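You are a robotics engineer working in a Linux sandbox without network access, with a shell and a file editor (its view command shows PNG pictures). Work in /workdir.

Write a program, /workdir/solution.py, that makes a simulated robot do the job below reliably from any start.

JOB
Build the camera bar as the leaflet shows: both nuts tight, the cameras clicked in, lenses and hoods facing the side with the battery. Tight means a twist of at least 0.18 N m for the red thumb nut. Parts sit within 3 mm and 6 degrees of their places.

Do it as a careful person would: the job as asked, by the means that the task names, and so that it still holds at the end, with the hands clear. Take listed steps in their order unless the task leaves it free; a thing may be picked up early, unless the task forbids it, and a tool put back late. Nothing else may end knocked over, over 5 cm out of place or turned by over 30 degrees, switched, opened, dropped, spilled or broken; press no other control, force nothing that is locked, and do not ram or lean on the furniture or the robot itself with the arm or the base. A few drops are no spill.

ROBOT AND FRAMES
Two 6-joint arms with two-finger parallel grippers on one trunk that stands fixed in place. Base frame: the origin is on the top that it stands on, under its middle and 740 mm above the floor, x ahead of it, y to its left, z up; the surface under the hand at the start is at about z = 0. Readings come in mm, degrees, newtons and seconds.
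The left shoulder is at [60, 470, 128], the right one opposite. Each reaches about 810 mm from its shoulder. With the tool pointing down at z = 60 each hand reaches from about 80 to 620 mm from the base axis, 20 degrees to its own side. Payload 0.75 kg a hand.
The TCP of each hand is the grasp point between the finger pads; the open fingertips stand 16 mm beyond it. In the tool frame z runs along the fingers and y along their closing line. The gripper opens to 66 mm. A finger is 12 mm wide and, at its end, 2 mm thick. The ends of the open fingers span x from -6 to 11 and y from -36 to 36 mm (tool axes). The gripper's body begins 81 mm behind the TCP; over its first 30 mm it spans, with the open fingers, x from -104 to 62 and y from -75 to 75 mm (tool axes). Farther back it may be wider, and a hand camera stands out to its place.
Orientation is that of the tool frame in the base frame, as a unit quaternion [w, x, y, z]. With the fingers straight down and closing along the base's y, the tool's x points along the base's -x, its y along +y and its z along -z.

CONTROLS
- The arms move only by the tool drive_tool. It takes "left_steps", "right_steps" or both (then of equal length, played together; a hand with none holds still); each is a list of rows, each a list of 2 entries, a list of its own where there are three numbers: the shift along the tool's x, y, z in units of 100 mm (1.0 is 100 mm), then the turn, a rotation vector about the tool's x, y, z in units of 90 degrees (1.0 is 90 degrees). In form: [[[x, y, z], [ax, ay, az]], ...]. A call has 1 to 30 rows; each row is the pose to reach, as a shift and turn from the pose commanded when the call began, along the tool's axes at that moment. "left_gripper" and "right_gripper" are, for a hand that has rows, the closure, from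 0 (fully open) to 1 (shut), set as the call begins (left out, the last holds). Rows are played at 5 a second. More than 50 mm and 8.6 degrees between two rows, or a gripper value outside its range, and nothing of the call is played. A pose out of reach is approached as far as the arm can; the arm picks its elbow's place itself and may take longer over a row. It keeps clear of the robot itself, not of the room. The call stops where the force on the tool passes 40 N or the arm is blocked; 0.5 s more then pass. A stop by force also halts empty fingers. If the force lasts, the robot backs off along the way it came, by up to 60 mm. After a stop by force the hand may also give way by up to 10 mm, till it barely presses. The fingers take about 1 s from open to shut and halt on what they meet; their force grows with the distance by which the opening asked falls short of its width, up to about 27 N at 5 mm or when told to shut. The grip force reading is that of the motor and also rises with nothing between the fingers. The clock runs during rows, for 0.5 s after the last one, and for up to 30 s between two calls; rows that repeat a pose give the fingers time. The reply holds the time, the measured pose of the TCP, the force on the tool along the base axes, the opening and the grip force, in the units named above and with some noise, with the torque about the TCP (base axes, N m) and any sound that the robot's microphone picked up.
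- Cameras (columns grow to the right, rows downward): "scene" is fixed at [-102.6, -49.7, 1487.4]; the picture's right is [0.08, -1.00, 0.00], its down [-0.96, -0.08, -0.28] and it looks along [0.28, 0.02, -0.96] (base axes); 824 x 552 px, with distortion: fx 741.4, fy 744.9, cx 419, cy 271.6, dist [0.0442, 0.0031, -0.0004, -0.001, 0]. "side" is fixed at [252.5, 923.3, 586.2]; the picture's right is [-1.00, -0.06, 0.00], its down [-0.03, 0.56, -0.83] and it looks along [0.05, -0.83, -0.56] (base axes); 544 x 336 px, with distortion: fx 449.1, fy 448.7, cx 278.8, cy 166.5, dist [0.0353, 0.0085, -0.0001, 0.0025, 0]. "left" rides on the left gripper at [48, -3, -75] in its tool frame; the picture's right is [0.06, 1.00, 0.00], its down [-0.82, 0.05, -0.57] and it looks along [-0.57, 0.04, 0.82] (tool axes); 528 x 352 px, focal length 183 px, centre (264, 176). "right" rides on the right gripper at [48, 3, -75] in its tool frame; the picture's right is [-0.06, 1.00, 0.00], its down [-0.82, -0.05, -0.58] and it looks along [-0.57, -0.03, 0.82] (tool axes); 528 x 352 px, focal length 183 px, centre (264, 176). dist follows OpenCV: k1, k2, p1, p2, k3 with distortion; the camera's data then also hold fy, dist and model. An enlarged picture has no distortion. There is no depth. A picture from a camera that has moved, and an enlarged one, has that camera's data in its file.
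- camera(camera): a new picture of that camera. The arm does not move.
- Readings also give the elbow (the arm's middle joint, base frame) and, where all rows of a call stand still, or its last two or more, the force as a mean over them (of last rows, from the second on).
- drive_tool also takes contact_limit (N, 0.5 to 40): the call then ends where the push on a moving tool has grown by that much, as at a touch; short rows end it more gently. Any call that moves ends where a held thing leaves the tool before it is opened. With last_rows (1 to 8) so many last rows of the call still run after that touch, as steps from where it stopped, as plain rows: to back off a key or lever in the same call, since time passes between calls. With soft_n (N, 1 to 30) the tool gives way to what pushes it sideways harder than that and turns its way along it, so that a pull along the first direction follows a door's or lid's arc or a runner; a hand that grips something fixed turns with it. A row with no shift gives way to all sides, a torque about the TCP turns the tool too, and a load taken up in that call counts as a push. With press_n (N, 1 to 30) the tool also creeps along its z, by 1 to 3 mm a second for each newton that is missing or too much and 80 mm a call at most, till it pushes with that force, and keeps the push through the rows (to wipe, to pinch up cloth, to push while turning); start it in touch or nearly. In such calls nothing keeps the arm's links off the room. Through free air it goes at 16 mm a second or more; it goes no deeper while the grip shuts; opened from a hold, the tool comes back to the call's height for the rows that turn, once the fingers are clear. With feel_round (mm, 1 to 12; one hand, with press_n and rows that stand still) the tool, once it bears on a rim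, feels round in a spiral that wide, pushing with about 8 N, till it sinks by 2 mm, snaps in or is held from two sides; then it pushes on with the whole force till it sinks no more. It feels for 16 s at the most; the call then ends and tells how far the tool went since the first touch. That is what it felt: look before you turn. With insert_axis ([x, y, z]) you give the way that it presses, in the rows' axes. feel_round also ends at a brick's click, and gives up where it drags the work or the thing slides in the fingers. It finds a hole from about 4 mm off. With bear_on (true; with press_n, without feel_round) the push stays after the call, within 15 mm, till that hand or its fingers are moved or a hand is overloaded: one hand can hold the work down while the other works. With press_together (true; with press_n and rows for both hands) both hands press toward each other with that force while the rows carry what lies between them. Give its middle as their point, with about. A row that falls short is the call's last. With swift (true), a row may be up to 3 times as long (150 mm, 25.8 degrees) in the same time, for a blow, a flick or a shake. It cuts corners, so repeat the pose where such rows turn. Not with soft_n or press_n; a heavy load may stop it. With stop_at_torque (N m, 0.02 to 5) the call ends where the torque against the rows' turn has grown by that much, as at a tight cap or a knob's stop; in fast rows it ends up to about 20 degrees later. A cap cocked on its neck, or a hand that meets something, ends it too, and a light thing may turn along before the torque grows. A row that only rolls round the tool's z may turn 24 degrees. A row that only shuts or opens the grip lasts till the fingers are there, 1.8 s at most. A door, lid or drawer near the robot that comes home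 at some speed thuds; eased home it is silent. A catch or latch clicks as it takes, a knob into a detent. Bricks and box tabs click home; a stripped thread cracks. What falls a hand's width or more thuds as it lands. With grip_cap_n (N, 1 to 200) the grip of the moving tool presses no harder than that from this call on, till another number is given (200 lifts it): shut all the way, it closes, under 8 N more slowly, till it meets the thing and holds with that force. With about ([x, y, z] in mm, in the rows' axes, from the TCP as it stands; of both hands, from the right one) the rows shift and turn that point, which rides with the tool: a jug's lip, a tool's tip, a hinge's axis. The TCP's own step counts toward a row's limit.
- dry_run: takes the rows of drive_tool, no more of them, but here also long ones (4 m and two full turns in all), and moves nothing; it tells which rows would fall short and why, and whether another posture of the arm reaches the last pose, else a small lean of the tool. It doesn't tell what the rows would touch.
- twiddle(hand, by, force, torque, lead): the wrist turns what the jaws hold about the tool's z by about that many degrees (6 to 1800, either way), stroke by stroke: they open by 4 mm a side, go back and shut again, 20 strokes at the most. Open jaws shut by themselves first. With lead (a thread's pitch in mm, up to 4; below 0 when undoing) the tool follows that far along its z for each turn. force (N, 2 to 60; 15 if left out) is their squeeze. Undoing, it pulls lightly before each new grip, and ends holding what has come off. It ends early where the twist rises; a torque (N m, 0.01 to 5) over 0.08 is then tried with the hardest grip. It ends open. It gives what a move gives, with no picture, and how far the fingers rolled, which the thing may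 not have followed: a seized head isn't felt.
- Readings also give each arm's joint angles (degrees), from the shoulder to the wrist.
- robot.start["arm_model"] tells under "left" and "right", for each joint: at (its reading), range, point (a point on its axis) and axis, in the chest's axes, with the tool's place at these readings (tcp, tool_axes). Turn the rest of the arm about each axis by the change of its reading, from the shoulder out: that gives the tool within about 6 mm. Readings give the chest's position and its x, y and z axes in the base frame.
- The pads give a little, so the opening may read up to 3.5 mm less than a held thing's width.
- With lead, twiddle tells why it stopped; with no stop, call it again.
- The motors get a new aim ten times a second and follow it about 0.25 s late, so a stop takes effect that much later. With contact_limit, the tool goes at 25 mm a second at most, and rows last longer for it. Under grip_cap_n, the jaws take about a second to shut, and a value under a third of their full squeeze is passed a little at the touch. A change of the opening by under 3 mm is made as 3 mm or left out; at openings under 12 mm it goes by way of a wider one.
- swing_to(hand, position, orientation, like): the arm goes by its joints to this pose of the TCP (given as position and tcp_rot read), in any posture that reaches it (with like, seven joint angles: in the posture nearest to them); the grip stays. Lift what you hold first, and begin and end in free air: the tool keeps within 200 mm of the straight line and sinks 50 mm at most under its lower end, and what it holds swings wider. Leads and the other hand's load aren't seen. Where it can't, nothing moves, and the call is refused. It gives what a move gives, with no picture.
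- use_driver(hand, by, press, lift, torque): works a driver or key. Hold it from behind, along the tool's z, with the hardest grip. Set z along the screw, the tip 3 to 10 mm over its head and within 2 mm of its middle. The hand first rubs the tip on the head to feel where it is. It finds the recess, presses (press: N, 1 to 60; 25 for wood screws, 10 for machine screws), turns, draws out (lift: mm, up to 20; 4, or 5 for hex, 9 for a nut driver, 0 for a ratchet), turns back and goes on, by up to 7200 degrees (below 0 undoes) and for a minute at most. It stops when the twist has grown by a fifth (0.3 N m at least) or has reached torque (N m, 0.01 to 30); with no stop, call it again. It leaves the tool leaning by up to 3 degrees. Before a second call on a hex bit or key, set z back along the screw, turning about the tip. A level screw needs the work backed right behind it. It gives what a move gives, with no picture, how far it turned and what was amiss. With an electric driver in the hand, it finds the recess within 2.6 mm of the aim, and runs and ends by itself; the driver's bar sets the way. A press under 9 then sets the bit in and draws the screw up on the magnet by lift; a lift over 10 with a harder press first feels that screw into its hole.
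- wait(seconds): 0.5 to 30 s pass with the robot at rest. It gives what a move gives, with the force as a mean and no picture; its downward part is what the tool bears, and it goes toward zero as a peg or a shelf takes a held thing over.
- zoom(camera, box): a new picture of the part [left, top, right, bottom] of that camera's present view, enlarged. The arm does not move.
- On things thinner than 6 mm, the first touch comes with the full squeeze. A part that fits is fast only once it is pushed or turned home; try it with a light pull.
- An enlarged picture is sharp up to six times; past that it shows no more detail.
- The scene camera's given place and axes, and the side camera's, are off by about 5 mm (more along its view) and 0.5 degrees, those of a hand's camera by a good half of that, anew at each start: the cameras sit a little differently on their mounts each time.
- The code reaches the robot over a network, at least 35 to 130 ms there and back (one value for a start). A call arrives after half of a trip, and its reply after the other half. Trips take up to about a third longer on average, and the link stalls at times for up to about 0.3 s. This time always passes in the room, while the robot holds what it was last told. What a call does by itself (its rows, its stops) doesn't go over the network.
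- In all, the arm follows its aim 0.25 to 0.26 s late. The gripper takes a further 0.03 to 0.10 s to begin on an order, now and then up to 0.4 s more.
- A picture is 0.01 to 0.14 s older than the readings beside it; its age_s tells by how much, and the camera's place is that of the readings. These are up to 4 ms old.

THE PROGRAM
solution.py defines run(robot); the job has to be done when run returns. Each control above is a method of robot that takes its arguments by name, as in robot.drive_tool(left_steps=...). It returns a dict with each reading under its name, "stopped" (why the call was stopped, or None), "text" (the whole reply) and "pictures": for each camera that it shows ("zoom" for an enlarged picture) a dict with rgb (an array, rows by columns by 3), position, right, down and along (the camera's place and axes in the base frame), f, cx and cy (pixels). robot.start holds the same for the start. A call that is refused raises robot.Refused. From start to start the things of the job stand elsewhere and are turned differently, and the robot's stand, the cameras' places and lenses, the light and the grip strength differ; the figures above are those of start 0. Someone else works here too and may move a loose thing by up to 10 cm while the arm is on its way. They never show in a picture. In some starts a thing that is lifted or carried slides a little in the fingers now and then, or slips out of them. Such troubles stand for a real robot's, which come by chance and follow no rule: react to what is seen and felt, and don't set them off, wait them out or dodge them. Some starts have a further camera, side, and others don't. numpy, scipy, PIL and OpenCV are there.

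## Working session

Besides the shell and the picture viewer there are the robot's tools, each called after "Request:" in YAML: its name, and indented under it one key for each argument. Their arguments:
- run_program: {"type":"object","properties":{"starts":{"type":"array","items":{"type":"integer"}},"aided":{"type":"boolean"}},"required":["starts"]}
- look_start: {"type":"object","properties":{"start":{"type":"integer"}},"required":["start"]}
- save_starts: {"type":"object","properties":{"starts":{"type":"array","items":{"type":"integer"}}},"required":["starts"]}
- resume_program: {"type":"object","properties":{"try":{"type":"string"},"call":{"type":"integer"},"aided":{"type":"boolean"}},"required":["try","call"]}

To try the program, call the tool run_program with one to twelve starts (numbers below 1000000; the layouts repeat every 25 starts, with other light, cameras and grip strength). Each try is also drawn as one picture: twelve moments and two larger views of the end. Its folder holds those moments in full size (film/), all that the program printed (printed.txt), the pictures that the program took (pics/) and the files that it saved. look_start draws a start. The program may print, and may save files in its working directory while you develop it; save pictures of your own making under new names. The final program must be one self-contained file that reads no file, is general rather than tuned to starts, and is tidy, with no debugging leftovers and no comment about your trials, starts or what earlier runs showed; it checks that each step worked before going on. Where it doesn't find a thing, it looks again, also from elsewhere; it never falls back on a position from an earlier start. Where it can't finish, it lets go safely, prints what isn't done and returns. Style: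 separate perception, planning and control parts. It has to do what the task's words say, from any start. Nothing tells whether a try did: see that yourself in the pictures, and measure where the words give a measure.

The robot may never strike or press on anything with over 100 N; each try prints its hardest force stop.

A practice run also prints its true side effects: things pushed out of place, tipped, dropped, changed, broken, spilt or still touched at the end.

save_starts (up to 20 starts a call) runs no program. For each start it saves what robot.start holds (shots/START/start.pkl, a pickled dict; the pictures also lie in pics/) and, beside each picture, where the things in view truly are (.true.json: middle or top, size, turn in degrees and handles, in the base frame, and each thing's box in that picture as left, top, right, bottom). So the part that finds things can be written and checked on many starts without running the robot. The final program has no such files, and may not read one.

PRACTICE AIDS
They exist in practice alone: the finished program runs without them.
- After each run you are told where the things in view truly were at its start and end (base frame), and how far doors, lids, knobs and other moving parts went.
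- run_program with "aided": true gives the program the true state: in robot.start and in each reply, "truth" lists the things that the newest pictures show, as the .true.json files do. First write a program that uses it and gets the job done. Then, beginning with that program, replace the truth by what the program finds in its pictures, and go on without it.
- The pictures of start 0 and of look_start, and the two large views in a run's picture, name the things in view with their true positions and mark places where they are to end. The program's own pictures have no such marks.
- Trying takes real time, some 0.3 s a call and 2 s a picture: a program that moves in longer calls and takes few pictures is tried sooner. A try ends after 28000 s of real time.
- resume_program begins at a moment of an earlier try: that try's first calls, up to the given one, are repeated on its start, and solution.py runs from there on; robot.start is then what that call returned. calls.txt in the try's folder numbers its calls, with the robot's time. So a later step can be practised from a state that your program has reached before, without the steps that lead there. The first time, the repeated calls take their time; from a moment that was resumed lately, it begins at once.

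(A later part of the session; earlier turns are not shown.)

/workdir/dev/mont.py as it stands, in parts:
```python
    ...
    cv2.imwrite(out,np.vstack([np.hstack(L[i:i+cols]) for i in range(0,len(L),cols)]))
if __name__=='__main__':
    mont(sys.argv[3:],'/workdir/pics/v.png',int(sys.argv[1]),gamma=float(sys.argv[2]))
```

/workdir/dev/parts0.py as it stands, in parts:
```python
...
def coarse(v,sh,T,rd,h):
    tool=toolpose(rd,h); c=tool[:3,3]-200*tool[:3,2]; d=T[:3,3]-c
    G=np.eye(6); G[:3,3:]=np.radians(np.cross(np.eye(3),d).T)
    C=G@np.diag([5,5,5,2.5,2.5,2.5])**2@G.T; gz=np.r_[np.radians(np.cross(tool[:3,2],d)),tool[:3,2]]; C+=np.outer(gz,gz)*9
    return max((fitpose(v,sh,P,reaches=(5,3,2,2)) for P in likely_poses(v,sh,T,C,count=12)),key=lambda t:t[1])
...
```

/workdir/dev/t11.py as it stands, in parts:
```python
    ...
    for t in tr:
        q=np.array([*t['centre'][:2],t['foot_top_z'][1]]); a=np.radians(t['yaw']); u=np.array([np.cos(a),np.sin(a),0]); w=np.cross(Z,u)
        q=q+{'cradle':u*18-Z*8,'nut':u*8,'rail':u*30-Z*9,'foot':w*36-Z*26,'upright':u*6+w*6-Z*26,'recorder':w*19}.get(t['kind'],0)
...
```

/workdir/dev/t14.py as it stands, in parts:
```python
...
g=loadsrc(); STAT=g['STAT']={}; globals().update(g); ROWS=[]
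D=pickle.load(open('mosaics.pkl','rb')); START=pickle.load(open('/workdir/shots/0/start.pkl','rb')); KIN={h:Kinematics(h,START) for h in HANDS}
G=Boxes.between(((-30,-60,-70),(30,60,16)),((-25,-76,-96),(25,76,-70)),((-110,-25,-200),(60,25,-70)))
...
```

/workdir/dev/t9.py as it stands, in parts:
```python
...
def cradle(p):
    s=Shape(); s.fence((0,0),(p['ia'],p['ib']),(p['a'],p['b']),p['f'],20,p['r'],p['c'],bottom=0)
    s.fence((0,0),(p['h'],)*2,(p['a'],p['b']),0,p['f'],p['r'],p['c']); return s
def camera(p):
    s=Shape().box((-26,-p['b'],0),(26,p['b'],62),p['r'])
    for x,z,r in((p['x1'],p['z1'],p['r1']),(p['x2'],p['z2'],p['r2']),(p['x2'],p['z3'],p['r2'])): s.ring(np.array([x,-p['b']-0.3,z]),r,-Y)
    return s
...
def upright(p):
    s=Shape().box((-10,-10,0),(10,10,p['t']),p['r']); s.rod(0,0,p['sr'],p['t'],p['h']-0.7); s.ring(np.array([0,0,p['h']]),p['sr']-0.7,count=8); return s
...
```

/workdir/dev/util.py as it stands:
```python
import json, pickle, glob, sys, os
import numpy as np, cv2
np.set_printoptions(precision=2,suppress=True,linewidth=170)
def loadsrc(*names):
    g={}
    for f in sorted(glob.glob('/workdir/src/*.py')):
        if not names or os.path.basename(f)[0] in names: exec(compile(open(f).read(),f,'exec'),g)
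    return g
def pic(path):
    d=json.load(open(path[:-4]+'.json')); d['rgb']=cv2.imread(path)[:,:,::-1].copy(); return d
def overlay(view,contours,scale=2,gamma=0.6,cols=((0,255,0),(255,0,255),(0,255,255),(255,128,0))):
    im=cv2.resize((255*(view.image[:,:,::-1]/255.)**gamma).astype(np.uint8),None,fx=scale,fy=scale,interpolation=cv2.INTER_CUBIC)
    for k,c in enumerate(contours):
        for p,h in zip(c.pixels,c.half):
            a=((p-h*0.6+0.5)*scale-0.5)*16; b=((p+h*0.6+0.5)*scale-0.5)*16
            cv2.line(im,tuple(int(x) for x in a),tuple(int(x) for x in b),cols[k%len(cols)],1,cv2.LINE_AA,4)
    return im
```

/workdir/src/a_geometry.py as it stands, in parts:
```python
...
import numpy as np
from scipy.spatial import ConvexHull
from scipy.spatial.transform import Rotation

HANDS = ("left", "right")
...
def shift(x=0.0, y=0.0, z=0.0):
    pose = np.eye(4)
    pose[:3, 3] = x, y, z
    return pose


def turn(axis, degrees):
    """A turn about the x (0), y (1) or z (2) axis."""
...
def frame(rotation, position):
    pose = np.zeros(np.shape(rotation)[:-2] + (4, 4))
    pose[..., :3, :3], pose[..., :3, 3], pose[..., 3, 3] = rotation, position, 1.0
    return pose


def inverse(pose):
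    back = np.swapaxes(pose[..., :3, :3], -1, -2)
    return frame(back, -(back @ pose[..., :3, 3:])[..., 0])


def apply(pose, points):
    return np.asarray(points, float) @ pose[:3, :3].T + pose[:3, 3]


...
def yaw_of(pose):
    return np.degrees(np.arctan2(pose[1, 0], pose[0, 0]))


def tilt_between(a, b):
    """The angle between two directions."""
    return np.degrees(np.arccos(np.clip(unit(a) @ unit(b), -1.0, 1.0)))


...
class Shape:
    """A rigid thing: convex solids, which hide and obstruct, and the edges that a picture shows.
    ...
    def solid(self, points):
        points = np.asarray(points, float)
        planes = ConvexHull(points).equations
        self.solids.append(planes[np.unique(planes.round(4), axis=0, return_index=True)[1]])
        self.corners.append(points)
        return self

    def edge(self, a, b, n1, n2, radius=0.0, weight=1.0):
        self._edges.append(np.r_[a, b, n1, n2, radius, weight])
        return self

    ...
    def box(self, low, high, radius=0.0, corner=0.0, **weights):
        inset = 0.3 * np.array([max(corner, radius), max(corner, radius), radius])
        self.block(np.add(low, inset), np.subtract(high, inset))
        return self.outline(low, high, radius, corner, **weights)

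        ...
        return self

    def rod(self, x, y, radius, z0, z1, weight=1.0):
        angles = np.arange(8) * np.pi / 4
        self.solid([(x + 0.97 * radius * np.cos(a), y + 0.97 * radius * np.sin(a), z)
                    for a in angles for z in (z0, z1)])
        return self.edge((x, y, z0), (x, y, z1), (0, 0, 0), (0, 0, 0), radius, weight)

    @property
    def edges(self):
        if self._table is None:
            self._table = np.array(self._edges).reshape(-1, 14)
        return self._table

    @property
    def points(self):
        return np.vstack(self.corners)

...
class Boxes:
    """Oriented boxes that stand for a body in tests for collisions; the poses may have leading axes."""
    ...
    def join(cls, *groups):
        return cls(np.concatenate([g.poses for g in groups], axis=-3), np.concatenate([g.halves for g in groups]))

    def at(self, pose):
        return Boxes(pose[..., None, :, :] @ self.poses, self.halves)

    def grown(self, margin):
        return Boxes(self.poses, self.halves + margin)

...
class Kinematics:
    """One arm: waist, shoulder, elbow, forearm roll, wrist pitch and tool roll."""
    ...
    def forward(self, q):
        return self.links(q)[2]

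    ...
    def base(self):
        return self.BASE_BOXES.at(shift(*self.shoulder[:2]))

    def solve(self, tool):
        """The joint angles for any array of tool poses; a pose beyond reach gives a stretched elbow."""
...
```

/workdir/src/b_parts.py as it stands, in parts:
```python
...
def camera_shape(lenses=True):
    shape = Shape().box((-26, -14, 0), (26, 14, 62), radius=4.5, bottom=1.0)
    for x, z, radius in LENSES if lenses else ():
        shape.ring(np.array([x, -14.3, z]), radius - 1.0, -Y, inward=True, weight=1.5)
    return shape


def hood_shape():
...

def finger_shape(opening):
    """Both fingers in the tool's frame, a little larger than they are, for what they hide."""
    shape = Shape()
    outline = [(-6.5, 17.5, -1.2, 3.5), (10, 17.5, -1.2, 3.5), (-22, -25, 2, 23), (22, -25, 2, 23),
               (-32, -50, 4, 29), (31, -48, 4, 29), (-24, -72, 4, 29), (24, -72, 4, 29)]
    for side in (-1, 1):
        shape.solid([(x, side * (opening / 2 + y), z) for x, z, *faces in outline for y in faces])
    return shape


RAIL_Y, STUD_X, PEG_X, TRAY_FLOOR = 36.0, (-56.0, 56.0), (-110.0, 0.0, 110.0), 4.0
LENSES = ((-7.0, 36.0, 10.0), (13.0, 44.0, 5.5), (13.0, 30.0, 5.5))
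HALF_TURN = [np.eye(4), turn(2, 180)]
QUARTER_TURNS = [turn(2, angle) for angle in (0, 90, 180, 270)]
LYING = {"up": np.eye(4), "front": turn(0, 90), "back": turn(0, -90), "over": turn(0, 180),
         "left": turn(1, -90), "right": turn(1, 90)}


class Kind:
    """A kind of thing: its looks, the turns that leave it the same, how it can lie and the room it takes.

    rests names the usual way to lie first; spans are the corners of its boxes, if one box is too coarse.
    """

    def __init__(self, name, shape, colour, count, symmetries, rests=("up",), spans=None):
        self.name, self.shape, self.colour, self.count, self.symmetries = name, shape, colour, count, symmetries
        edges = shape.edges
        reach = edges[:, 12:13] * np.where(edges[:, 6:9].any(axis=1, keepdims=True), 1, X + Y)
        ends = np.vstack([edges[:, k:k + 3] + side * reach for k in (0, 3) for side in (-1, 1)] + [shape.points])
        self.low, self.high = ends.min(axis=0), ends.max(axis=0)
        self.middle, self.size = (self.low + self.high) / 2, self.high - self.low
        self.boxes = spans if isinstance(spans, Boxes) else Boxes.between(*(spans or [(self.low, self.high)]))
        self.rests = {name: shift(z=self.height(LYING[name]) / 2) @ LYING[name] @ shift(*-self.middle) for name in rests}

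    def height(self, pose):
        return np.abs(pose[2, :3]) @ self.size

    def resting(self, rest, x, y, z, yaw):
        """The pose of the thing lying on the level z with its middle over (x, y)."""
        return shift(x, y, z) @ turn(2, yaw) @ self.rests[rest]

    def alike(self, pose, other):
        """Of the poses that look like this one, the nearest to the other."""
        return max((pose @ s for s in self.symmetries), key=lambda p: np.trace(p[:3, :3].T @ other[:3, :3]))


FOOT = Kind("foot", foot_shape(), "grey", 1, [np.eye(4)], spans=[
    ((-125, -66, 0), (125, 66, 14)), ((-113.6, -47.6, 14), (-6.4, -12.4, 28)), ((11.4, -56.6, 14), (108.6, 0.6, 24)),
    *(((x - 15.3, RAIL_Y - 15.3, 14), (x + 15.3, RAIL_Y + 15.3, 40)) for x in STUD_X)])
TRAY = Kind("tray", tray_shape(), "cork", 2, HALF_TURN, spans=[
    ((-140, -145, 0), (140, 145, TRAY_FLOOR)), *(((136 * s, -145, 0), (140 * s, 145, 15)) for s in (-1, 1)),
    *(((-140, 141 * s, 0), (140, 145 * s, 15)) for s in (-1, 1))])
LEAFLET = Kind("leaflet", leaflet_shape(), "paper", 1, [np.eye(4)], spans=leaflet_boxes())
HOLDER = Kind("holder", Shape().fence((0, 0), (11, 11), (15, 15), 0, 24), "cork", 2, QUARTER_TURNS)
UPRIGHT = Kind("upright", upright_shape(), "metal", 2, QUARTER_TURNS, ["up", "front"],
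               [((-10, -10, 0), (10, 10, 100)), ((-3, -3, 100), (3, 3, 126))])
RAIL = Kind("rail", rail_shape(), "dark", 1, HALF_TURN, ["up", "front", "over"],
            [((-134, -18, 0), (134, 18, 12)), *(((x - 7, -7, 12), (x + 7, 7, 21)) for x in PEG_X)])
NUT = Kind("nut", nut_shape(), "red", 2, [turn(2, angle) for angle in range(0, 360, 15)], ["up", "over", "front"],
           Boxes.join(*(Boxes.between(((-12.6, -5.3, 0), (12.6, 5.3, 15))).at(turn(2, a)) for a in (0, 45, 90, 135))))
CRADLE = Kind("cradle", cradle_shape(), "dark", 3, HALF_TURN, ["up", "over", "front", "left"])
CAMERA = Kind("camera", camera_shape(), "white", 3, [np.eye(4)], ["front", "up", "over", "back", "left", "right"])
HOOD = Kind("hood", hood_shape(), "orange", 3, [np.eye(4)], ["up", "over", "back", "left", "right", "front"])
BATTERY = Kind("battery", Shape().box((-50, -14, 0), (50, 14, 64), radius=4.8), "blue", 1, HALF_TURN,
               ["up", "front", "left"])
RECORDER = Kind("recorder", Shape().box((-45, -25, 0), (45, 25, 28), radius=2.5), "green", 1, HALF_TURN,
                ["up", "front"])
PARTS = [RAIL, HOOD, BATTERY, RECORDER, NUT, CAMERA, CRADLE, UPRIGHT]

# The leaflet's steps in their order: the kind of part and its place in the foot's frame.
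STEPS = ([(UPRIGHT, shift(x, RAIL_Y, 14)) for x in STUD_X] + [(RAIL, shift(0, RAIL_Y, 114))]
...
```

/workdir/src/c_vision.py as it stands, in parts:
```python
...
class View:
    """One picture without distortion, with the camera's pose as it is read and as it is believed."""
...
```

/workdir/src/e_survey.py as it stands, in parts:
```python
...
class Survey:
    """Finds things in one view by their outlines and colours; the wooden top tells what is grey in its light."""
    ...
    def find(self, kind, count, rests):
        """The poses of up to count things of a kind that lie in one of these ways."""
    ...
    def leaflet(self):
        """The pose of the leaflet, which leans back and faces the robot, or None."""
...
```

```bash
cd /workdir
python3 - <<'E'
s=open('/workdir/src/a_geometry.py').read()
s=s.replace("from scipy.spatial import ConvexHull\n","from scipy.sparse.csgraph import dijkstra\nfrom scipy.spatial import ConvexHull\n")
s=s.replace('''    @property
    def edges(self):''','''    def add(self, other, pose):
        """Takes in another shape at a pose."""
        self.solids += [planes @ inverse(pose) for planes in other.solids]
        self.corners += [apply(pose, points) for points in other.corners]
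        for row in other.edges:
            self.edge(*apply(pose, row[:6].reshape(2, 3)), *row[6:12].reshape(2, 3) @ pose[:3, :3].T, *row[12:])
        return self

    @property
    def edges(self):''')
s=s.replace('''    def grown(self, margin):''','''    def __getitem__(self, which):
        return Boxes(self.poses[which], self.halves[which])

    def grown(self, margin):''')
open('/workdir/src/a_geometry.py','w').write(s)

s=open('/workdir/src/b_parts.py').read()
a=s.index('def finger_shape'); b=s.index('RAIL_Y, STUD_X')
s=s[:a]+'''def finger_shape(opening):
    """Both fingers in the tool's frame, a little larger than they are, for what they hide."""
    shape = Shape()
    outline = [(-6.5, 17.5, -1.2, 3.5), (10, 17.5, -1.2, 3.5), (-22, -25, 2, 23), (22, -25, 2, 23),
               (-32, -50, 4, 29), (31, -48, 4, 29), (-24, -72, 4, 29), (24, -72, 4, 29)]
    for side in (-1, 1):
        shape.solid([(x, side * (opening / 2 + y), z) for x, z, *faces in outline for y in faces])
    return shape


def gripper_boxes(opening):
    """The fingers, the bar that carries them, the motor, the cameras and the wrist in the tool's frame."""
    fingers = [((x0, side * (opening / 2 + inner), z0), (x1, side * (opening / 2 + outer), z1)) for side in (-1, 1)
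               for x0, x1, inner, outer, z0, z1 in (
                   (-6, 9.5, 0, 4.5, 11, 16), (-8, 11, 0.5, 7, 6, 11), (-10, 12, 1, 10, 0, 6), (-14, 15, 1.5, 15, -10, 0),
                   (-18, 18, 2.5, 20, -20, -10), (-24, 24, 3.5, 26.5, -35, -20), (-30, 30, 5, 27, -62, -35),
                   (-22, 21, 5, 27, -71, -62))]
    return Boxes.between(*fingers, ((-22, -76, -96), (20, 76, -71)), ((-40, -27, -133), (15, 27, -96)),
                         ((-113, -24, -141), (-38, 24, -94)), ((20, -10, -92), (63, 10, -70)),
                         ((-32, -32, -225), (32, 32, -133)))


'''+s[b:]
s=s.replace('''    rests names the usual way to lie first; spans are the corners of its boxes, if one box is too coarse.
    """

    def __init__(self, name, shape, colour, count, symmetries, rests=("up",), spans=None):
        self.name, self.shape, self.colour, self.count, self.symmetries = name, shape, colour, count, symmetries
''','''    rests names the usual way to lie first; spans are the corners of its boxes, if one box is too coarse.
    lookalikes are the turns that only its spots tell apart: (point, normal) pairs where it lacks its colour.
    """

    def __init__(self, name, shape, colour, count, symmetries, rests=("up",), spans=None, lookalikes=(), spots=()):
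        self.name, self.shape, self.colour, self.count, self.symmetries = name, shape, colour, count, symmetries
        self.spots = np.array(spots, float).reshape(-1, 2, 3)
''')
s=s.replace('''    def height(self, pose):''','''        self.lookalikes = [np.eye(4)] + [shift(*self.middle) @ turn(axis, 180) @ shift(*-self.middle) for axis in lookalikes]

    def height(self, pose):''').replace("for name in rests}\n\n        self.lookalikes","for name in rests}\n        self.lookalikes")
s=s.replace('''["front", "up", "over", "back", "left", "right"])
HOOD = Kind("hood", hood_shape(), "orange", 3, [np.eye(4)], ["up", "over", "back", "left", "right", "front"])
BATTERY = Kind("battery", Shape().box((-50, -14, 0), (50, 14, 64), radius=4.8), "blue", 1, HALF_TURN,
               ["up", "front", "left"])''','''["front", "up", "left"], lookalikes=(0, 1, 2),
              spots=[((x, -14, z), -Y) for x, z, _ in LENSES])
HOOD = Kind("hood", hood_shape(), "orange", 3, [np.eye(4)], ["up", "over", "back", "front", "left", "right"],
            lookalikes=(2,), spots=[((x, -24.75, 8), -Y) for x in (-12, 0, 12)])
BATTERY = Kind("battery", Shape().box((-50, -14, 0), (50, 14, 64), radius=4.8), "blue", 1, HALF_TURN,
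               ["up", "front", "left"])''')
s=s.replace('CAMERA = Kind("camera", camera_shape()','CAMERA = Kind("camera", camera_shape(False)')
s=s[:s.index("# The leaflet's steps")]+'''
class Step:
    """One step of the leaflet: a kind of part, its place in the foot's frame and the steps whose parts carry it.

    depth is how far it goes down from where it first meets them.
    """

    def __init__(self, kind, place, depth, carriers=()):
        self.kind, self.place, self.depth, self.carriers, self.thing = kind, place, depth, list(carriers), None


def leaflet_steps():
    uprights = [Step(UPRIGHT, shift(x, RAIL_Y, 14), 26) for x in STUD_X]
    rail = Step(RAIL, shift(0, RAIL_Y, 114), 26, uprights)
    nuts = [Step(NUT, shift(x, RAIL_Y, 126), 14, [upright]) for x, upright in zip(STUD_X, uprights)]
    cradles = [Step(CRADLE, shift(x, RAIL_Y, 126), 9, [rail]) for x in PEG_X]
    cameras = [Step(CAMERA, cradle.place @ shift(z=11), 9, [cradle]) for cradle in cradles]
    hoods = [Step(HOOD, camera.place @ shift(0, -7.6, 37.2), 25, [camera]) for camera in cameras]
    return [*uprights, rail, *nuts, *cradles, *cameras, *hoods,
            Step(RECORDER, shift(60, -28, 14), 10), Step(BATTERY, shift(-60, -30, 14), 14)]
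'''
open('/workdir/src/b_parts.py','w').write(s)
E
cat > src/f_world.py <<'E'


# ======================================================================================
# PLANNING: what stands where
# ======================================================================================

class Thing:
    """A thing on the table; votes tell how well each of its kind's lookalikes suits what has been seen."""

    def __init__(self, kind, pose):
        self.kind, self.pose = kind, pose
        self.votes = np.zeros(len(kind.lookalikes))

    @property
    def middle(self):
        return apply(self.pose, self.kind.middle)

    @property
    def options(self):
        """The lookalikes that it may still be."""
        return [k for k, votes in enumerate(self.votes) if votes > self.votes.max() - 1.0]

    def take_as(self, option):
        """Takes it to be turned as one of its lookalikes."""
        alikes = self.kind.lookalikes
        self.pose = self.pose @ alikes[option]
        self.votes = np.array([self.votes[np.argmin([np.abs(alikes[option] @ a - b).max() for b in alikes])] for a in alikes])


class World:
    """The things that have been found, the build's steps, and the room that the robot must keep out of."""

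    TABLE = Boxes.between(((-400, -900, -100), (1100, 900, 0)))
    MAST = Boxes.between(((-52, -52, 0), (52, 52, 45)), ((-300, -32, 0), (32, 32, 900)))

    def __init__(self, kinematics):
        self.kinematics, self.things, self.steps, self.side = kinematics, [], leaflet_steps(), 610.0

    def of(self, *kinds):
        return [thing for thing in self.things if thing.kind in kinds]

    def add(self, kind, pose):
        """Notes a thing; as it stands on the table, the room beside the table begins only beyond it."""
        self.things.append(Thing(kind, pose))
        self.side = max(self.side, -self.things[-1].middle[1] + 55)
        return self.things[-1]

    @property
    def foot(self):
        return self.of(FOOT)[0]

    @property
    def built(self):
        return [self.foot] + [step.thing for step in self.steps if step.thing]

    def loose(self, kind):
        return [thing for thing in self.of(kind) if thing not in self.built]

    def move_build(self, foot):
        """Moves the foot to a pose, with all that is built on it."""
        change = foot @ inverse(self.foot.pose)
        for thing in self.built:
            thing.pose = change @ thing.pose

    def place_of(self, step):
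        """Where a step's part goes, given how the parts that carry it sit."""
        nominal = self.foot.pose @ step.place
        places = [c.kind.alike(c.thing.pose, self.foot.pose @ c.place) @ inverse(c.place) @ step.place for c in step.carriers]
        if step.kind is RAIL:
            a, b = (apply(c.thing.pose, (0, 0, 126)) for c in step.carriers)
            return shift(*(a + b) / 2 - 26 * Z) @ turn(2, np.degrees(np.arctan2(*(b - a)[1::-1])))
        if step.kind is NUT:
            return frame(nominal[:3, :3], places[0][:3, 3])
        return places[0] if places else nominal

    def level_at(self, point):
        on_tray = any((np.abs(apply(inverse(tray.pose), point)[:2]) < (138, 143)).all() for tray in self.of(TRAY))
        return TRAY_FLOOR if on_tray else 0.0

    def shapes(self, *without):
        return [(thing.kind.shape, thing.pose) for thing in self.things if thing not in without]

    def obstacles(self, *without):
        wall = Boxes.between(((-400, -self.side - 200, 0), (1100, -self.side, 1200)), ((780, -900, 0), (1100, 900, 1200)))
        return Boxes.join(self.TABLE, self.MAST, wall,
                          *(thing.kind.boxes.at(thing.pose) for thing in self.things if thing not in without))
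E
cat > src/g_planner.py <<'E'


# ======================================================================================
# PLANNING: ways through the room
# ======================================================================================

class Router:
    """Plans one arm's ways among fixed boxes, with the boxes that ride on its tool."""

    CLEAR = 24.0

    def __init__(self, kinematics, in_hand, obstacles):
        self.kinematics, self.in_hand = kinematics, in_hand
        self.obstacles, self.base = obstacles, kinematics.base()

    def clearance(self, joints):
        body = self.kinematics.body(joints, self.in_hand)
        hand = Boxes(body.poses[..., 4:, :, :], body.halves[4:])
        return np.minimum(body.clearance(self.obstacles), hand.clearance(self.base))

    def stride(self, a, b):
        """About how far the hand's farthest corner moves between joint angles, in mm."""
        return np.linalg.norm((a - b) * (9, 9, 7, 4, 4, 2), axis=-1)

    def route(self, start, goal, clear=CLEAR):
        """Joint angles from the start to the goal, with straight stretches between them, or None.

        Near its two ends the way may be as tight as they are.
        """
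        ends = np.array([start, goal])
        tools, tight = self.kinematics.forward(ends), self.clearance(ends)

        def free(a, b):
            joints = np.linspace(a, b, int(self.stride(a, b) / 14) + 2)
            away = np.linalg.norm(self.kinematics.forward(joints)[:, None, :3, 3] - tools[:, :3, 3], axis=-1)
            needed = np.minimum((np.minimum(tight, clear) - 1.5 + 0.25 * np.maximum(away - 45, 0)).min(axis=1), clear)
            return (self.clearance(joints) >= needed).all()

        if free(start, goal):
            return ends
        random = np.random.default_rng(0)
        exits = [pose for tool in tools for far in (40, 80, 140) for pose in
                 (shift(z=far) @ tool, tool @ shift(z=-far), *(shift(*turn(2, a)[:2, 0] * far, 10) @ tool for a in range(0, 360, 45)))]
        lifted = [end - (0, up, bend, 0, -0.5 * (up + bend), 0) for end in ends for up in (8, 18, 32) for bend in (-15, 0, 20)]
        nodes = np.vstack([self.kinematics.solve(np.array(exits)), lifted])
        for spread in (0, 12, 30):
            nodes = np.vstack([nodes, nodes[random.integers(len(nodes), size=3 * spread)] + random.normal(0, spread, (3 * spread, 6))])
            nodes = nodes[self.kinematics.room(nodes) > -2]
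            nodes = nodes[self.clearance(nodes) > min(tight.min() - 1, clear)]
            way = self._search(np.vstack([ends, nodes]), free)
            if way is not None:
                return way
        return None

    def _search(self, nodes, free):
        """The shortest way from the first node to the second whose stretches prove free."""
        lengths, proven = self.stride(nodes[:, None], nodes) + 60.0, set()
        for _ in range(250):
            before = dijkstra(lengths, indices=1, return_predecessors=True)[1]
            if before[0] < 0:
                return None
            way = [0]
            while way[-1] != 1:
                way.append(before[way[-1]])
            for a, b in sorted(set(zip(way, way[1:])) - proven, key=lambda pair: lengths[pair]):
                if not free(nodes[a], nodes[b]):
                    lengths[a, b] = lengths[b, a] = 0.0
                    break
                proven.add((a, b))
            else:
                return nodes[way]
        return None


# ======================================================================================
# PLANNING: grasps, and where to set a part down to grasp it anew
# ======================================================================================

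PINCH = 9.0 * Z

# For each kind: the axis along which the fingers close, its width there, and the points to pinch, best first.
GRIPS = {
    UPRIGHT: [(1, 20.0, [(0, 0, 78), (0, 0, 58)])],
    RAIL: [(1, 36.0, [(0, 0, 9.5), (0, 0, 11), (0, 0, 12.5)])],
    NUT: [(1, 25.5, [(0, 0, 10), (0, 0, 12), (0, 0, 5)])],
    CRADLE: [(1, 34.8, [(0, 0, 11), (0, 0, 14), (0, 0, 7), (14, 0, 11)]), (0, 58.8, [(0, 0, 13), (0, 0, 10), (0, 0, 7)])],
    CAMERA: [(0, 52.0, [(0, 0, 42), (0, 0, 31), (0, 0, 20)]), (1, 28.0, [(0, 0, 44), (0, 0, 31), (0, 0, 18)])],
    HOOD: [(0, 58.8, [(0, 4, 15), (0, 4, 11)])],
    BATTERY: [(1, 28.0, [(x, 0, 50) for x in (0, 5, 10, 15, 20)] + [(0, 0, 32), (0, 0, 14)])],
    RECORDER: [(1, 50.0, [(0, 0, 20), (0, 0, 22.5), (0, 0, 8)])],
}


class Grasp:
    """A pose of the tool in a part's frame, with the part's width between the fingers."""

    def __init__(self, pose, width, cost=0.0):
        self.pose, self.width, self.cost = pose, width, cost
        self.opening = min(width + 9.0, 66.0)


def grasps_of(kind):
    angles = sorted({(a + b) % 360 for a in (0, 90, 180, 270) for b in (0, 5, 10, 15, 22, 30, 38, 45, 52, 60, 68, 75, 80, 85)})
    grasps = []
    for order, (axis, width, points) in enumerate(GRIPS[kind]):
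        for (rank, point), angle, flip in itertools.product(enumerate(points), angles, (0, 180)):
            pose = shift(*point) @ turn(2, 0 if axis else 90) @ turn(1, angle) @ turn(2, flip) @ shift(*-PINCH)
            grasps.append(Grasp(pose, width, 0.4 * order + 0.25 * rank))
    return grasps


class Transfer:
    """One carry: the hand takes the part, seen as lying at start, with a grasp and sets it down at end."""

    def __init__(self, hand, grasp, start, end, last, cost):
        self.hand, self.grasp, self.start, self.end, self.last, self.cost = hand, grasp, start, end, last, cost


class Station:
    """A pose at which a part is taken or set down, with the cost of each hand and grasp there.

    rise is how far the part is lifted there, and tilt how far the tool may lean.
    """

    BACK = 42.0

    def __init__(self, planner, pose, rise, tilt=66.0, weight=1.0):
        self.planner, self.rise, self.checked = planner, rise, False
        self.poses = pose @ np.array(planner.kind.symmetries)
        self.tools = self.poses[:, None] @ planner.poses
        self.costs = np.full((len(HANDS),) + self.tools.shape[:2], np.inf)
        lean = np.degrees(np.arccos(np.clip(-self.tools[..., 2, 2], -1, 1)))
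        usable = (lean <= tilt) & (np.abs(self.tools[..., 2, 1]) < 0.6)
        tools = self.tools[usable]
        lever = apply(pose, planner.kind.middle) - tools[:, :3, 3] - tools[:, :3, :3] @ PINCH
        cost = weight * (lean[usable] / 35) ** 2 + np.linalg.norm(lever[:, :2], axis=1) / 25
        for index, hand in enumerate(HANDS):
            kinematics = planner.world.kinematics[hand]
            room = kinematics.room(kinematics.solve(self.key_poses(tools)))
            self.costs[index][usable] = np.where(room.min(axis=0) > 1.5, cost + np.maximum(1 - room[0] / 22, 0) ** 2 * 1.5, np.inf)

    def key_poses(self, tools):
        return np.array([tools, tools @ shift(z=-self.BACK), shift(z=self.rise) @ tools])

    def check(self):
        """Rules out the grasps with which the robot would touch something there."""
        self.checked, planner = True, self.planner
        part = planner.kind.boxes.at(self.poses[0])
        for (index, hand), opening in itertools.product(enumerate(HANDS), set(planner.openings)):
            which = np.isfinite(self.costs[index]) & (planner.openings == opening)
            if not which.any():
                continue
            tools, fingers = self.tools[which], gripper_boxes(opening)
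            router = Router(planner.world.kinematics[hand], fingers, planner.obstacles[hand])
            keys = self.key_poses(tools)
            between = np.concatenate([keys, [tools @ shift(z=-self.BACK / 2), shift(z=self.rise / 2) @ tools]])
            free = (router.clearance(router.kinematics.solve(between)).min(axis=0) > 1.0) & (fingers.at(tools).clearance(part) > 2.0)
            roomy = fingers.grown(np.array([4, 4, -1])).at(tools).clearance(planner.obstacles[hand][1:])
            self.costs[index][which] += np.where(free, np.clip(-roomy / 4, 0, 1), np.inf)

    @property
    def best(self):
        """The cost of each hand and grasp with the best of the part's symmetries."""
        return self.costs.min(axis=1).ravel()


class GraspPlanner:
    """Finds the cheapest chain of carries that brings a part to its place."""

    REGRASP = 3.0

    def __init__(self, world, thing, parked, held=None):
        self.world, self.thing, self.kind, self.held = world, thing, thing.kind, held
        self.grasps = ([held[1]] if held else []) + grasps_of(thing.kind)
        self.poses = np.array([grasp.pose for grasp in self.grasps])
        self.openings = np.array([grasp.opening for grasp in self.grasps])
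        self.own = np.tile([grasp.cost for grasp in self.grasps], len(HANDS))
        self.obstacles = {hand: Boxes.join(world.obstacles(thing), parked[hand]) for hand in HANDS}
        self.relays = None

    def plan(self, goal, relays=False):
        """The first carry of the best chain to the goal, a station; None if there is no chain."""
        if self.held:
            start, first = None, np.full(len(self.own), np.inf)
            first[HANDS.index(self.held[0]) * len(self.grasps)] = 0.0
        else:
            start = Station(self, self.thing.pose, 34.0)
            start.check()
            first = start.best
        if not goal.checked:
            goal.check()
        stations = self.free_stations() if relays else []
        while True:
            values, chain = goal.best + self.own, []
            costs = np.array([station.best for station in stations]).reshape(-1, len(values))
            if self.held:
                fresh = np.tile(np.where(np.arange(len(self.grasps)) == 0, np.inf, 0.0), len(HANDS))
            else:
                fresh = 0.0
            for _ in range(3 if len(stations) else 0):
                onward = costs + values + fresh
                via = costs + onward.min(axis=1, keepdims=True) + self.REGRASP + self.own
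                chain.insert(0, (via.min(axis=0) < values, via.argmin(axis=0), onward.argmin(axis=1)))
                values = np.minimum(values, via.min(axis=0))
            choice = int(np.argmin(first + values))
            if not np.isfinite(first[choice] + values[choice]):
                return None
            used, link = [], choice
            for better, station, onward in chain:
                if better[link]:
                    used.append(stations[station[link]])
                    link = onward[station[link]]
            if all(station.checked for station in used):
                break
            next(station for station in used if not station.checked).check()
        hand, grasp = divmod(choice, len(self.grasps))
        start, end = (s and s.poses[s.costs[hand, :, grasp].argmin()] for s in (start, (used + [goal])[0]))
        return Transfer(HANDS[hand], self.grasps[grasp], start, end, not used, first[choice] + values[choice])

    def free_stations(self):
        """Stations at free spots of the table and the trays, for the ways in which the part stands well."""
        if self.relays is None:
            kind, world = self.kind, self.world
            fixed = Boxes.join(world.obstacles(self.thing)[1:], *(arm.base() for arm in world.kinematics.values()))
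            spots = [(x, y, world.level_at((x, y, 0))) for x in range(90, 500, 20) for y in range(-440, 441, 20)]
            spots = np.array([shift(*spot) for spot in spots])
            self.relays = []
            for rest in kind.rests.values():
                for lying in (rest @ alike for alike in kind.lookalikes if abs(alike[2, 2] - 1) > 1 or alike is kind.lookalikes[0]):
                    if not self.worth_resting(lying):
                        continue
                    for yaw in range(0, max(360 // len(kind.symmetries), 1), 30):
                        poses = spots @ turn(2, yaw) @ lying
                        room = self.room_round(poses, fixed)
                        self.relays += [Station(self, poses[k], 30.0) for k in self.spread_out(spots, room)]
        return self.relays

    def worth_resting(self, lying):
        """Whether to set the part down in this way: upright or as it lies, or any way while it is far from upright."""
        up = self.thing.pose[2, :3]
        return lying[2, 2] > 0.9 or lying[2, :3] @ up > 0.9 or up[2] < -0.3 or self.kind is CAMERA and lying[2, 1] > 0.9

    def room_round(self, poses, fixed):
        """How much room there is beside the part at each of some poses on the floor."""
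        boxes = self.kind.boxes.at(poses)
        level = np.array([self.world.level_at(point) for point in poses[:, :3, 3]]) if False else None
        above_floor = fixed[fixed.poses[:, 2, 3] + fixed.halves[:, 2] > TRAY_FLOOR + 1]
        return boxes.clearance(above_floor, 60.0)

    @staticmethod
    def spread_out(spots, room):
        """The roomiest spots near some points between and before the arms."""
        chosen = set()
        for point in ((200, 0), (170, -130), (170, 130), (330, -200), (330, 200), (380, -370), (380, 370)):
            merit = np.where(room > 14, room - 0.25 * np.linalg.norm(spots[:, :2, 3] - point, axis=1), -np.inf)
            if np.isfinite(merit.max()):
                chosen.add(int(merit.argmax()))
        return chosen
E
sed -i '/if False else None/d' src/g_planner.py
cd dev && cat > t19.py <<'E'
from data import *
import time
globals().update(loadsrc())
START=pickle.load(open('/workdir/shots/0/start.pkl','rb')); KIN={h:Kinematics(h,START) for h in HANDS}
KINDS={k.name:k for k in [FOOT]+PARTS}; D=pickle.load(open('mosaics.pkl','rb'))
PARK={'left':np.array([-8.,-5,35,0,30,0]),'right':np.array([8.,-5,35,0,30,0])}
parked={h:Boxes.join(KIN[o].body(PARK[o],gripper_boxes(66)),KIN[o].base()) for h,o in zip(HANDS,HANDS[::-1])}
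def world_of(k):
    f=f'world{k}.pkl'; w=World(KIN)
    if not os.path.exists(f):
        v=View(D[k][0]); S=Survey(v,w.level_at); out=[('leaflet',S.leaflet())]+[('tray',P) for P in S.find(TRAY,2,['up'])]
        for n,P in out[1:]: w.add(TRAY,P)
        cams=S.find(CAMERA,3,['front','up','left']); out+=[('camera',P) for P in cams]
        for t in D[k][1]:
            K=KINDS[t['kind']]
            if K is not CAMERA: out.append((K.name,K.resting('up',*t['centre'][:2],t['foot_top_z'][0],t['yaw']+(90 if K is BATTERY else 0))))
        pickle.dump(out,open(f,'wb')); w=World(KIN)
    for n,P in pickle.load(open(f,'rb')):
        t=w.add(dict(KINDS,leaflet=LEAFLET,tray=TRAY)[n],P)
        if n=='upright': w.add(HOLDER,P)
    return w
if __name__=='__main__':
  for k in map(int,sys.argv[1:]):
    w=world_of(k); out=[]; t0=time.time()
    for st in w.steps:
        if not w.loose(st.kind): continue
        th=w.loose(st.kind)[0]; G=w.place_of(st); txt=st.kind.name[:3]+':'
        if st.kind is RECORDER: G=G@shift(0,-21.5,0)@turn(0,19)@shift(0,25,0)
        for n in range(4):
            pl=GraspPlanner(w,th,parked); goal=Station(pl,G,st.depth+22,11 if st.kind is NUT else 50,2.0); tr=pl.plan(goal)
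            if tr is None or tr.cost>5: tr=pl.plan(goal,True)
            if tr is None: txt+='NONE'; break
            txt+='%s%d/%d '%(tr.hand[0].upper(),tilt_between((tr.start@tr.grasp.pose)[:3,2],-Z),tilt_between((tr.end@tr.grasp.pose)[:3,2],-Z))
            K=KIN[tr.hand]; load=Boxes.join(gripper_boxes(tr.grasp.width),st.kind.boxes.at(inverse(tr.grasp.pose)))
            r=Router(K,load,pl.obstacles[tr.hand]).route(K.solve(shift(z=34)@tr.start@tr.grasp.pose),K.solve(shift(z=goal.rise if tr.last else 30)@tr.end@tr.grasp.pose))
            if r is None: txt+='NOROUTE '
            th.pose=tr.end
            if tr.last: break
        th.pose=w.place_of(st); st.thing=th; out.append(txt)
    print(k,w.foot.pose[:2,3].round(),round(yaw_of(w.foot.pose)),'%.0fs'%(time.time()-t0),''.join(out),flush=True)
E
export OMP_NUM_THREADS=1; timeout 550 python3 t19.py 0 26 27 28 29 30 > a.txt & timeout 550 python3 t19.py 31 32 33 34 35 36 > b.txt; wait; cat a.txt b.txt
```

```text
0 [366. -39.] 3 23s upr:L0/0 upr:L10/10 rai:L9/9 nut:L0/0 nut:NONEcra:R0/0 cra:R10/10 cra:R37/37 cam:R37/52 R0/0 cam:R37/52 R9/9 cam:NONEhoo:R0/0 hoo:R15/15 hoo:R45/45 rec:L9/9 R4/19 NOROUTE bat:NONE
26 [280.  21.] -88 36s upr:L0/0 upr:L4/4 rai:L0/0 nut:L0/0 nut:L10/10 cra:R37/37 cra:R4/4 cra:R0/0 cam:R38/52 NOROUTE L0/0 cam:R30/59 NOROUTE L0/0 cam:R30/59 R0/0 hoo:NONEhoo:R22/22 hoo:NONErec:L4/19 NOROUTE bat:NONE
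27 [356. -27.] -86 34s upr:L0/0 upr:L29/29 rai:L21/21 nut:L4/4 nut:L9/9 R4/4 cra:L0/0 cra:R9/9 R4/4 cra:R0/0 cam:R37/52 NOROUTE L0/0 cam:R44/44 R15/15 cam:R38/52 R0/0 hoo:R4/4 L0/0 hoo:R22/22 hoo:R0/0 rec:L21/21 L4/19 bat:NONE
28 [316. -76.] -172 49s upr:L29/29 upr:L21/21 rai:L0/0 R4/4 nut:L0/0 R0/0 nut:L15/15 R0/0 cra:R0/0 cra:R0/0 cra:R4/4 cam:R45/44 cam:R30/59 NOROUTE R0/0 cam:R29/59 NOROUTE R0/0 hoo:R9/9 R10/10 hoo:R0/0 hoo:R0/0 rec:L4/19 bat:NONE
29 [291. -58.] -157 61s upr:L14/14 upr:L14/14 rai:L0/0 R0/0 nut:L0/0 R0/0 nut:L4/4 R0/0 cra:R9/9 cra:R21/21 cra:R4/4 cam:R0/0 NOROUTE R52/37 NOROUTE cam:R45/44 cam:R0/0 NOROUTE R52/37 hoo:R21/21 hoo:R0/0 hoo:R0/0 rec:NONEbat:NONE
30 [321. -50.] -93 22s upr:L0/0 upr:L29/29 rai:NONEnut:L4/4 nut:R0/0 cra:R14/14 cra:R0/0 cra:R10/10 cam:R10/9 L0/0 cam:R38/52 NOROUTE R0/0 cam:R0/0 hoo:L4/4 hoo:R4/4 hoo:R10/10 rec:L4/19 bat:NONE
31 [289.  34.] -19 26s upr:L0/0 upr:L0/0 rai:L0/0 nut:L0/0 nut:L0/0 cra:R0/0 L0/0 cra:R0/0 L0/0 cra:R10/10 L4/4 cam:NONEcam:R15/15 cam:R30/59 L9/9 hoo:R22/22 L0/0 hoo:R22/22 hoo:R29/29 rec:L0/0 NOROUTE R4/19 bat:NONE
32 [335.  10.] -90 36s upr:L0/0 upr:L14/14 rai:L4/4 nut:L0/0 nut:L9/9 R0/0 cra:R37/37 cra:R10/10 cra:R0/0 cam:R29/59 L0/0 cam:R14/14 cam:L37/38 L45/44 NOROUTE R0/0 hoo:R0/0 L0/0 hoo:R29/29 hoo:R21/21 R0/0 rec:L4/19 bat:NONE
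33 [309.  -8.] 177 42s upr:L14/14 upr:L0/0 rai:L14/14 nut:L0/0 R0/0 NOROUTE nut:R0/0 cra:R4/4 cra:R0/0 cra:R9/9 cam:R0/0 R52/37 NOROUTE cam:R10/9 R52/37 cam:R29/59 R0/0 hoo:R14/14 hoo:R0/0 hoo:R0/0 rec:L4/19 bat:NONE
34 [243.  49.] -173 25s upr:L0/0 upr:L0/0 rai:L0/0 nut:L0/0 nut:L0/0 cra:R15/15 cra:R0/0 cra:R0/0 cam:R44/44 cam:R30/30 NOROUTE R52/37 cam:NONEhoo:R9/9 R30/30 hoo:R4/4 hoo:R10/10 rec:L4/19 bat:NONE
35 [313. -44.] -89 27s upr:L0/0 upr:L21/21 rai:L14/14 nut:L0/0 nut:R10/10 cra:R22/22 cra:R4/4 cra:R0/0 cam:NONEcam:R30/59 NOROUTE R0/0 cam:R44/44 R0/0 hoo:L0/0 hoo:R4/4 hoo:R0/0 rec:L4/19 NOROUTE bat:NONE
36 [333. -44.] -94 45s upr:L0/0 upr:L29/29 rai:NONEnut:L4/4 nut:L0/0 R0/0 cra:R22/22 cra:R14/14 cra:R4/4 cam:R4/4 R45/44 L0/0 cam:R30/30 NOROUTE R45/44 R4/4 cam:NONEhoo:R0/0 NOROUTE L4/4 hoo:R9/9 hoo:R0/0 rec:R59/59 NOROUTE L4/19 bat:NONE
```

```bash
cd /workdir && ls src dev/world*.pkl | head -30 && python3 - <<'E'
s=open('/workdir/src/g_planner.py').read()
s=s.replace('''    rise is how far the part is lifted there, and tilt how far the tool may lean.
    """

    BACK = 42.0

    def __init__(self, planner, pose, rise, tilt=66.0, weight=1.0):
        self.planner, self.rise, self.checked = planner, rise, False
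''','''    rise is how far the part is lifted there, back how far the open hand draws back, tilt how far it may lean.
    """

    def __init__(self, planner, pose, rise=32.0, back=42.0, tilt=62.0, weight=1.0):
        self.planner, self.rise, self.back, self.checked = planner, rise, back, False
''').replace("self.BACK","self.back").replace("Station(self, self.thing.pose, 34.0)","Station(self, self.thing.pose)").replace("Station(self, poses[k], 30.0)","Station(self, poses[k])")
s=s.replace('''    CLEAR = 24.0

''','').replace('''    def route(self, start, goal, clear=CLEAR):
        """Joint angles from the start to the goal, with straight stretches between them, or None.

        Near its two ends the way may be as tight as they are.
        """
''','''    def route(self, start, goal):
        """Joint angles from the start to the goal, with straight stretches between them, or None."""
        for clear in (24.0, 13.0, 6.0):
            way = self._route(start, goal, clear)
            if way is not None:
                return way
        return None

    def _route(self, start, goal, clear):
        """A way that keeps so many mm clear; near its two ends it may be as tight as they are."""
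''')
s=s.replace("for spread in (0, 12, 30):","for spread in (0, 20) if clear < 10 else (0,):").replace("for _ in range(250):","for _ in range(200):")
s=s.replace('''            self.relays = []
''','''            on_pocket = world.foot.pose @ shift(-25, -30, 28)
            self.relays = [Station(self, on_pocket)] if kind is RAIL and kind.boxes.at(on_pocket).clearance(fixed) > -1 else []
''')
s=s.replace("[(0, 0, 9.5), (0, 0, 11), (0, 0, 12.5)]","[(0, 0, 9.5), (0, 0, 11), (0, 0, 12.5), (0, 0, 13.5)]")
open('/workdir/src/g_planner.py','w').write(s)
s=open('/workdir/dev/t19.py').read()
s=s.replace("Station(pl,G,st.depth+22,11 if st.kind is NUT else 50,2.0)","Station(pl,G,st.depth+10,24 if st.kind is BATTERY else 34,16 if st.kind is NUT else 50,2.0)")
s=s.replace("txt+='NONE'; break","s0=Station(pl,th.pose); a=np.isfinite(s0.best).sum(); s0.check(); txt+='NONE(%d>%d,%d %s) '%(a,np.isfinite(s0.best).sum(),np.isfinite(goal.best).sum(),th.middle.round()); break")
s=s.replace("txt+='NOROUTE '","txt+='NOROUTE%s '%Router(K,load,pl.obstacles[tr.hand]).clearance(K.solve(np.array([shift(z=32)@tr.start@tr.grasp.pose,shift(z=goal.rise if tr.last else 32)@tr.end@tr.grasp.pose]))).round()").replace("shift(z=34)","shift(z=32)").replace("else 30)","else 32)")
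s=s.replace("out.append(txt)","out.append(txt if 'NO' in txt or n>1 else '')")
open('/workdir/dev/t19.py','w').write(s)
E
cd dev; export OMP_NUM_THREADS=1; timeout 550 python3 t19.py 0 26 27 28 29 30 > a.txt & timeout 550 python3 t19.py 31 32 33 34 35 36 > b.txt; wait; cat a.txt b.txt
```

```text
dev/world0.pkl
dev/world26.pkl
dev/world27.pkl
dev/world28.pkl
dev/world29.pkl
dev/world30.pkl
dev/world31.pkl
dev/world32.pkl
dev/world33.pkl
dev/world34.pkl
dev/world35.pkl
dev/world36.pkl

src:
a_geometry.py
b_parts.py
c_vision.py
d_calibration.py
e_survey.py
f_world.py
g_planner.py
k_arm.py
0 [366. -39.] 3 32s cam:NONE(56>0,30 [ 192. -330.   14.]) rec:L9/9 R4/19 NOROUTE[5. 2.] 
26 [280.  21.] -88 43s cam:R38/52 NOROUTE[28. 30.] L0/0 cam:R30/59 NOROUTE[20. 30.] L0/0 hoo:NONE(52>0,48 [408.   0.  14.]) hoo:NONE(24>0,44 [ 225. -384.   18.]) rec:L4/19 NOROUTE[23.  2.] 
27 [356. -27.] -86 35s cam:R37/52 NOROUTE[16. 30.] L0/0 
28 [316. -76.] -172 55s cam:R29/59 NOROUTE[20. 30.] R0/0 bat:L0/0 R0/0 NOROUTE[30.  4.] 
29 [291. -58.] -157 58s rec:NONE(202>0,8 [182. 108.  14.]) bat:L0/0 NOROUTE[21.  4.] 
30 [321. -50.] -93 28s rai:NONE(152>0,180 [428. 249.  16.]) cam:R38/52 NOROUTE[17. 24.] R0/0 bat:L0/0 NOROUTE[25.  4.] 
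31 [289.  34.] -19 32s cam:NONE(96>0,166 [372. -96.  14.]) rec:L0/0 NOROUTE[20.  8.] R4/19 bat:L0/0 NOROUTE[30.  4.] 
32 [335.  10.] -90 31s cam:L37/38 L45/44 NOROUTE[30. 29.] R0/0 
33 [309.  -8.] 177 30s cam:R0/0 R52/37 NOROUTE[30.  8.] 
34 [243.  49.] -173 28s cam:NONE(78>0,160 [ 205. -305.   18.]) bat:L0/0 NOROUTE[11.  4.] 
35 [313. -44.] -89 35s cam:NONE(106>0,148 [ 388. -240.   18.]) rec:L4/19 NOROUTE[30.  2.] 
36 [333. -44.] -94 57s rai:NONE(152>0,180 [462. 265.  16.]) cam:R4/4 NOROUTE[30. 30.] R45/44 L0/0 cam:R30/30 NOROUTE[14. 25.] R45/44 R4/4 cam:NONE(120>0,140 [ 252. -267.   18.]) hoo:R0/0 NOROUTE[14. 30.] L4/4 bat:L0/0 NOROUTE[17.  4.] 
```

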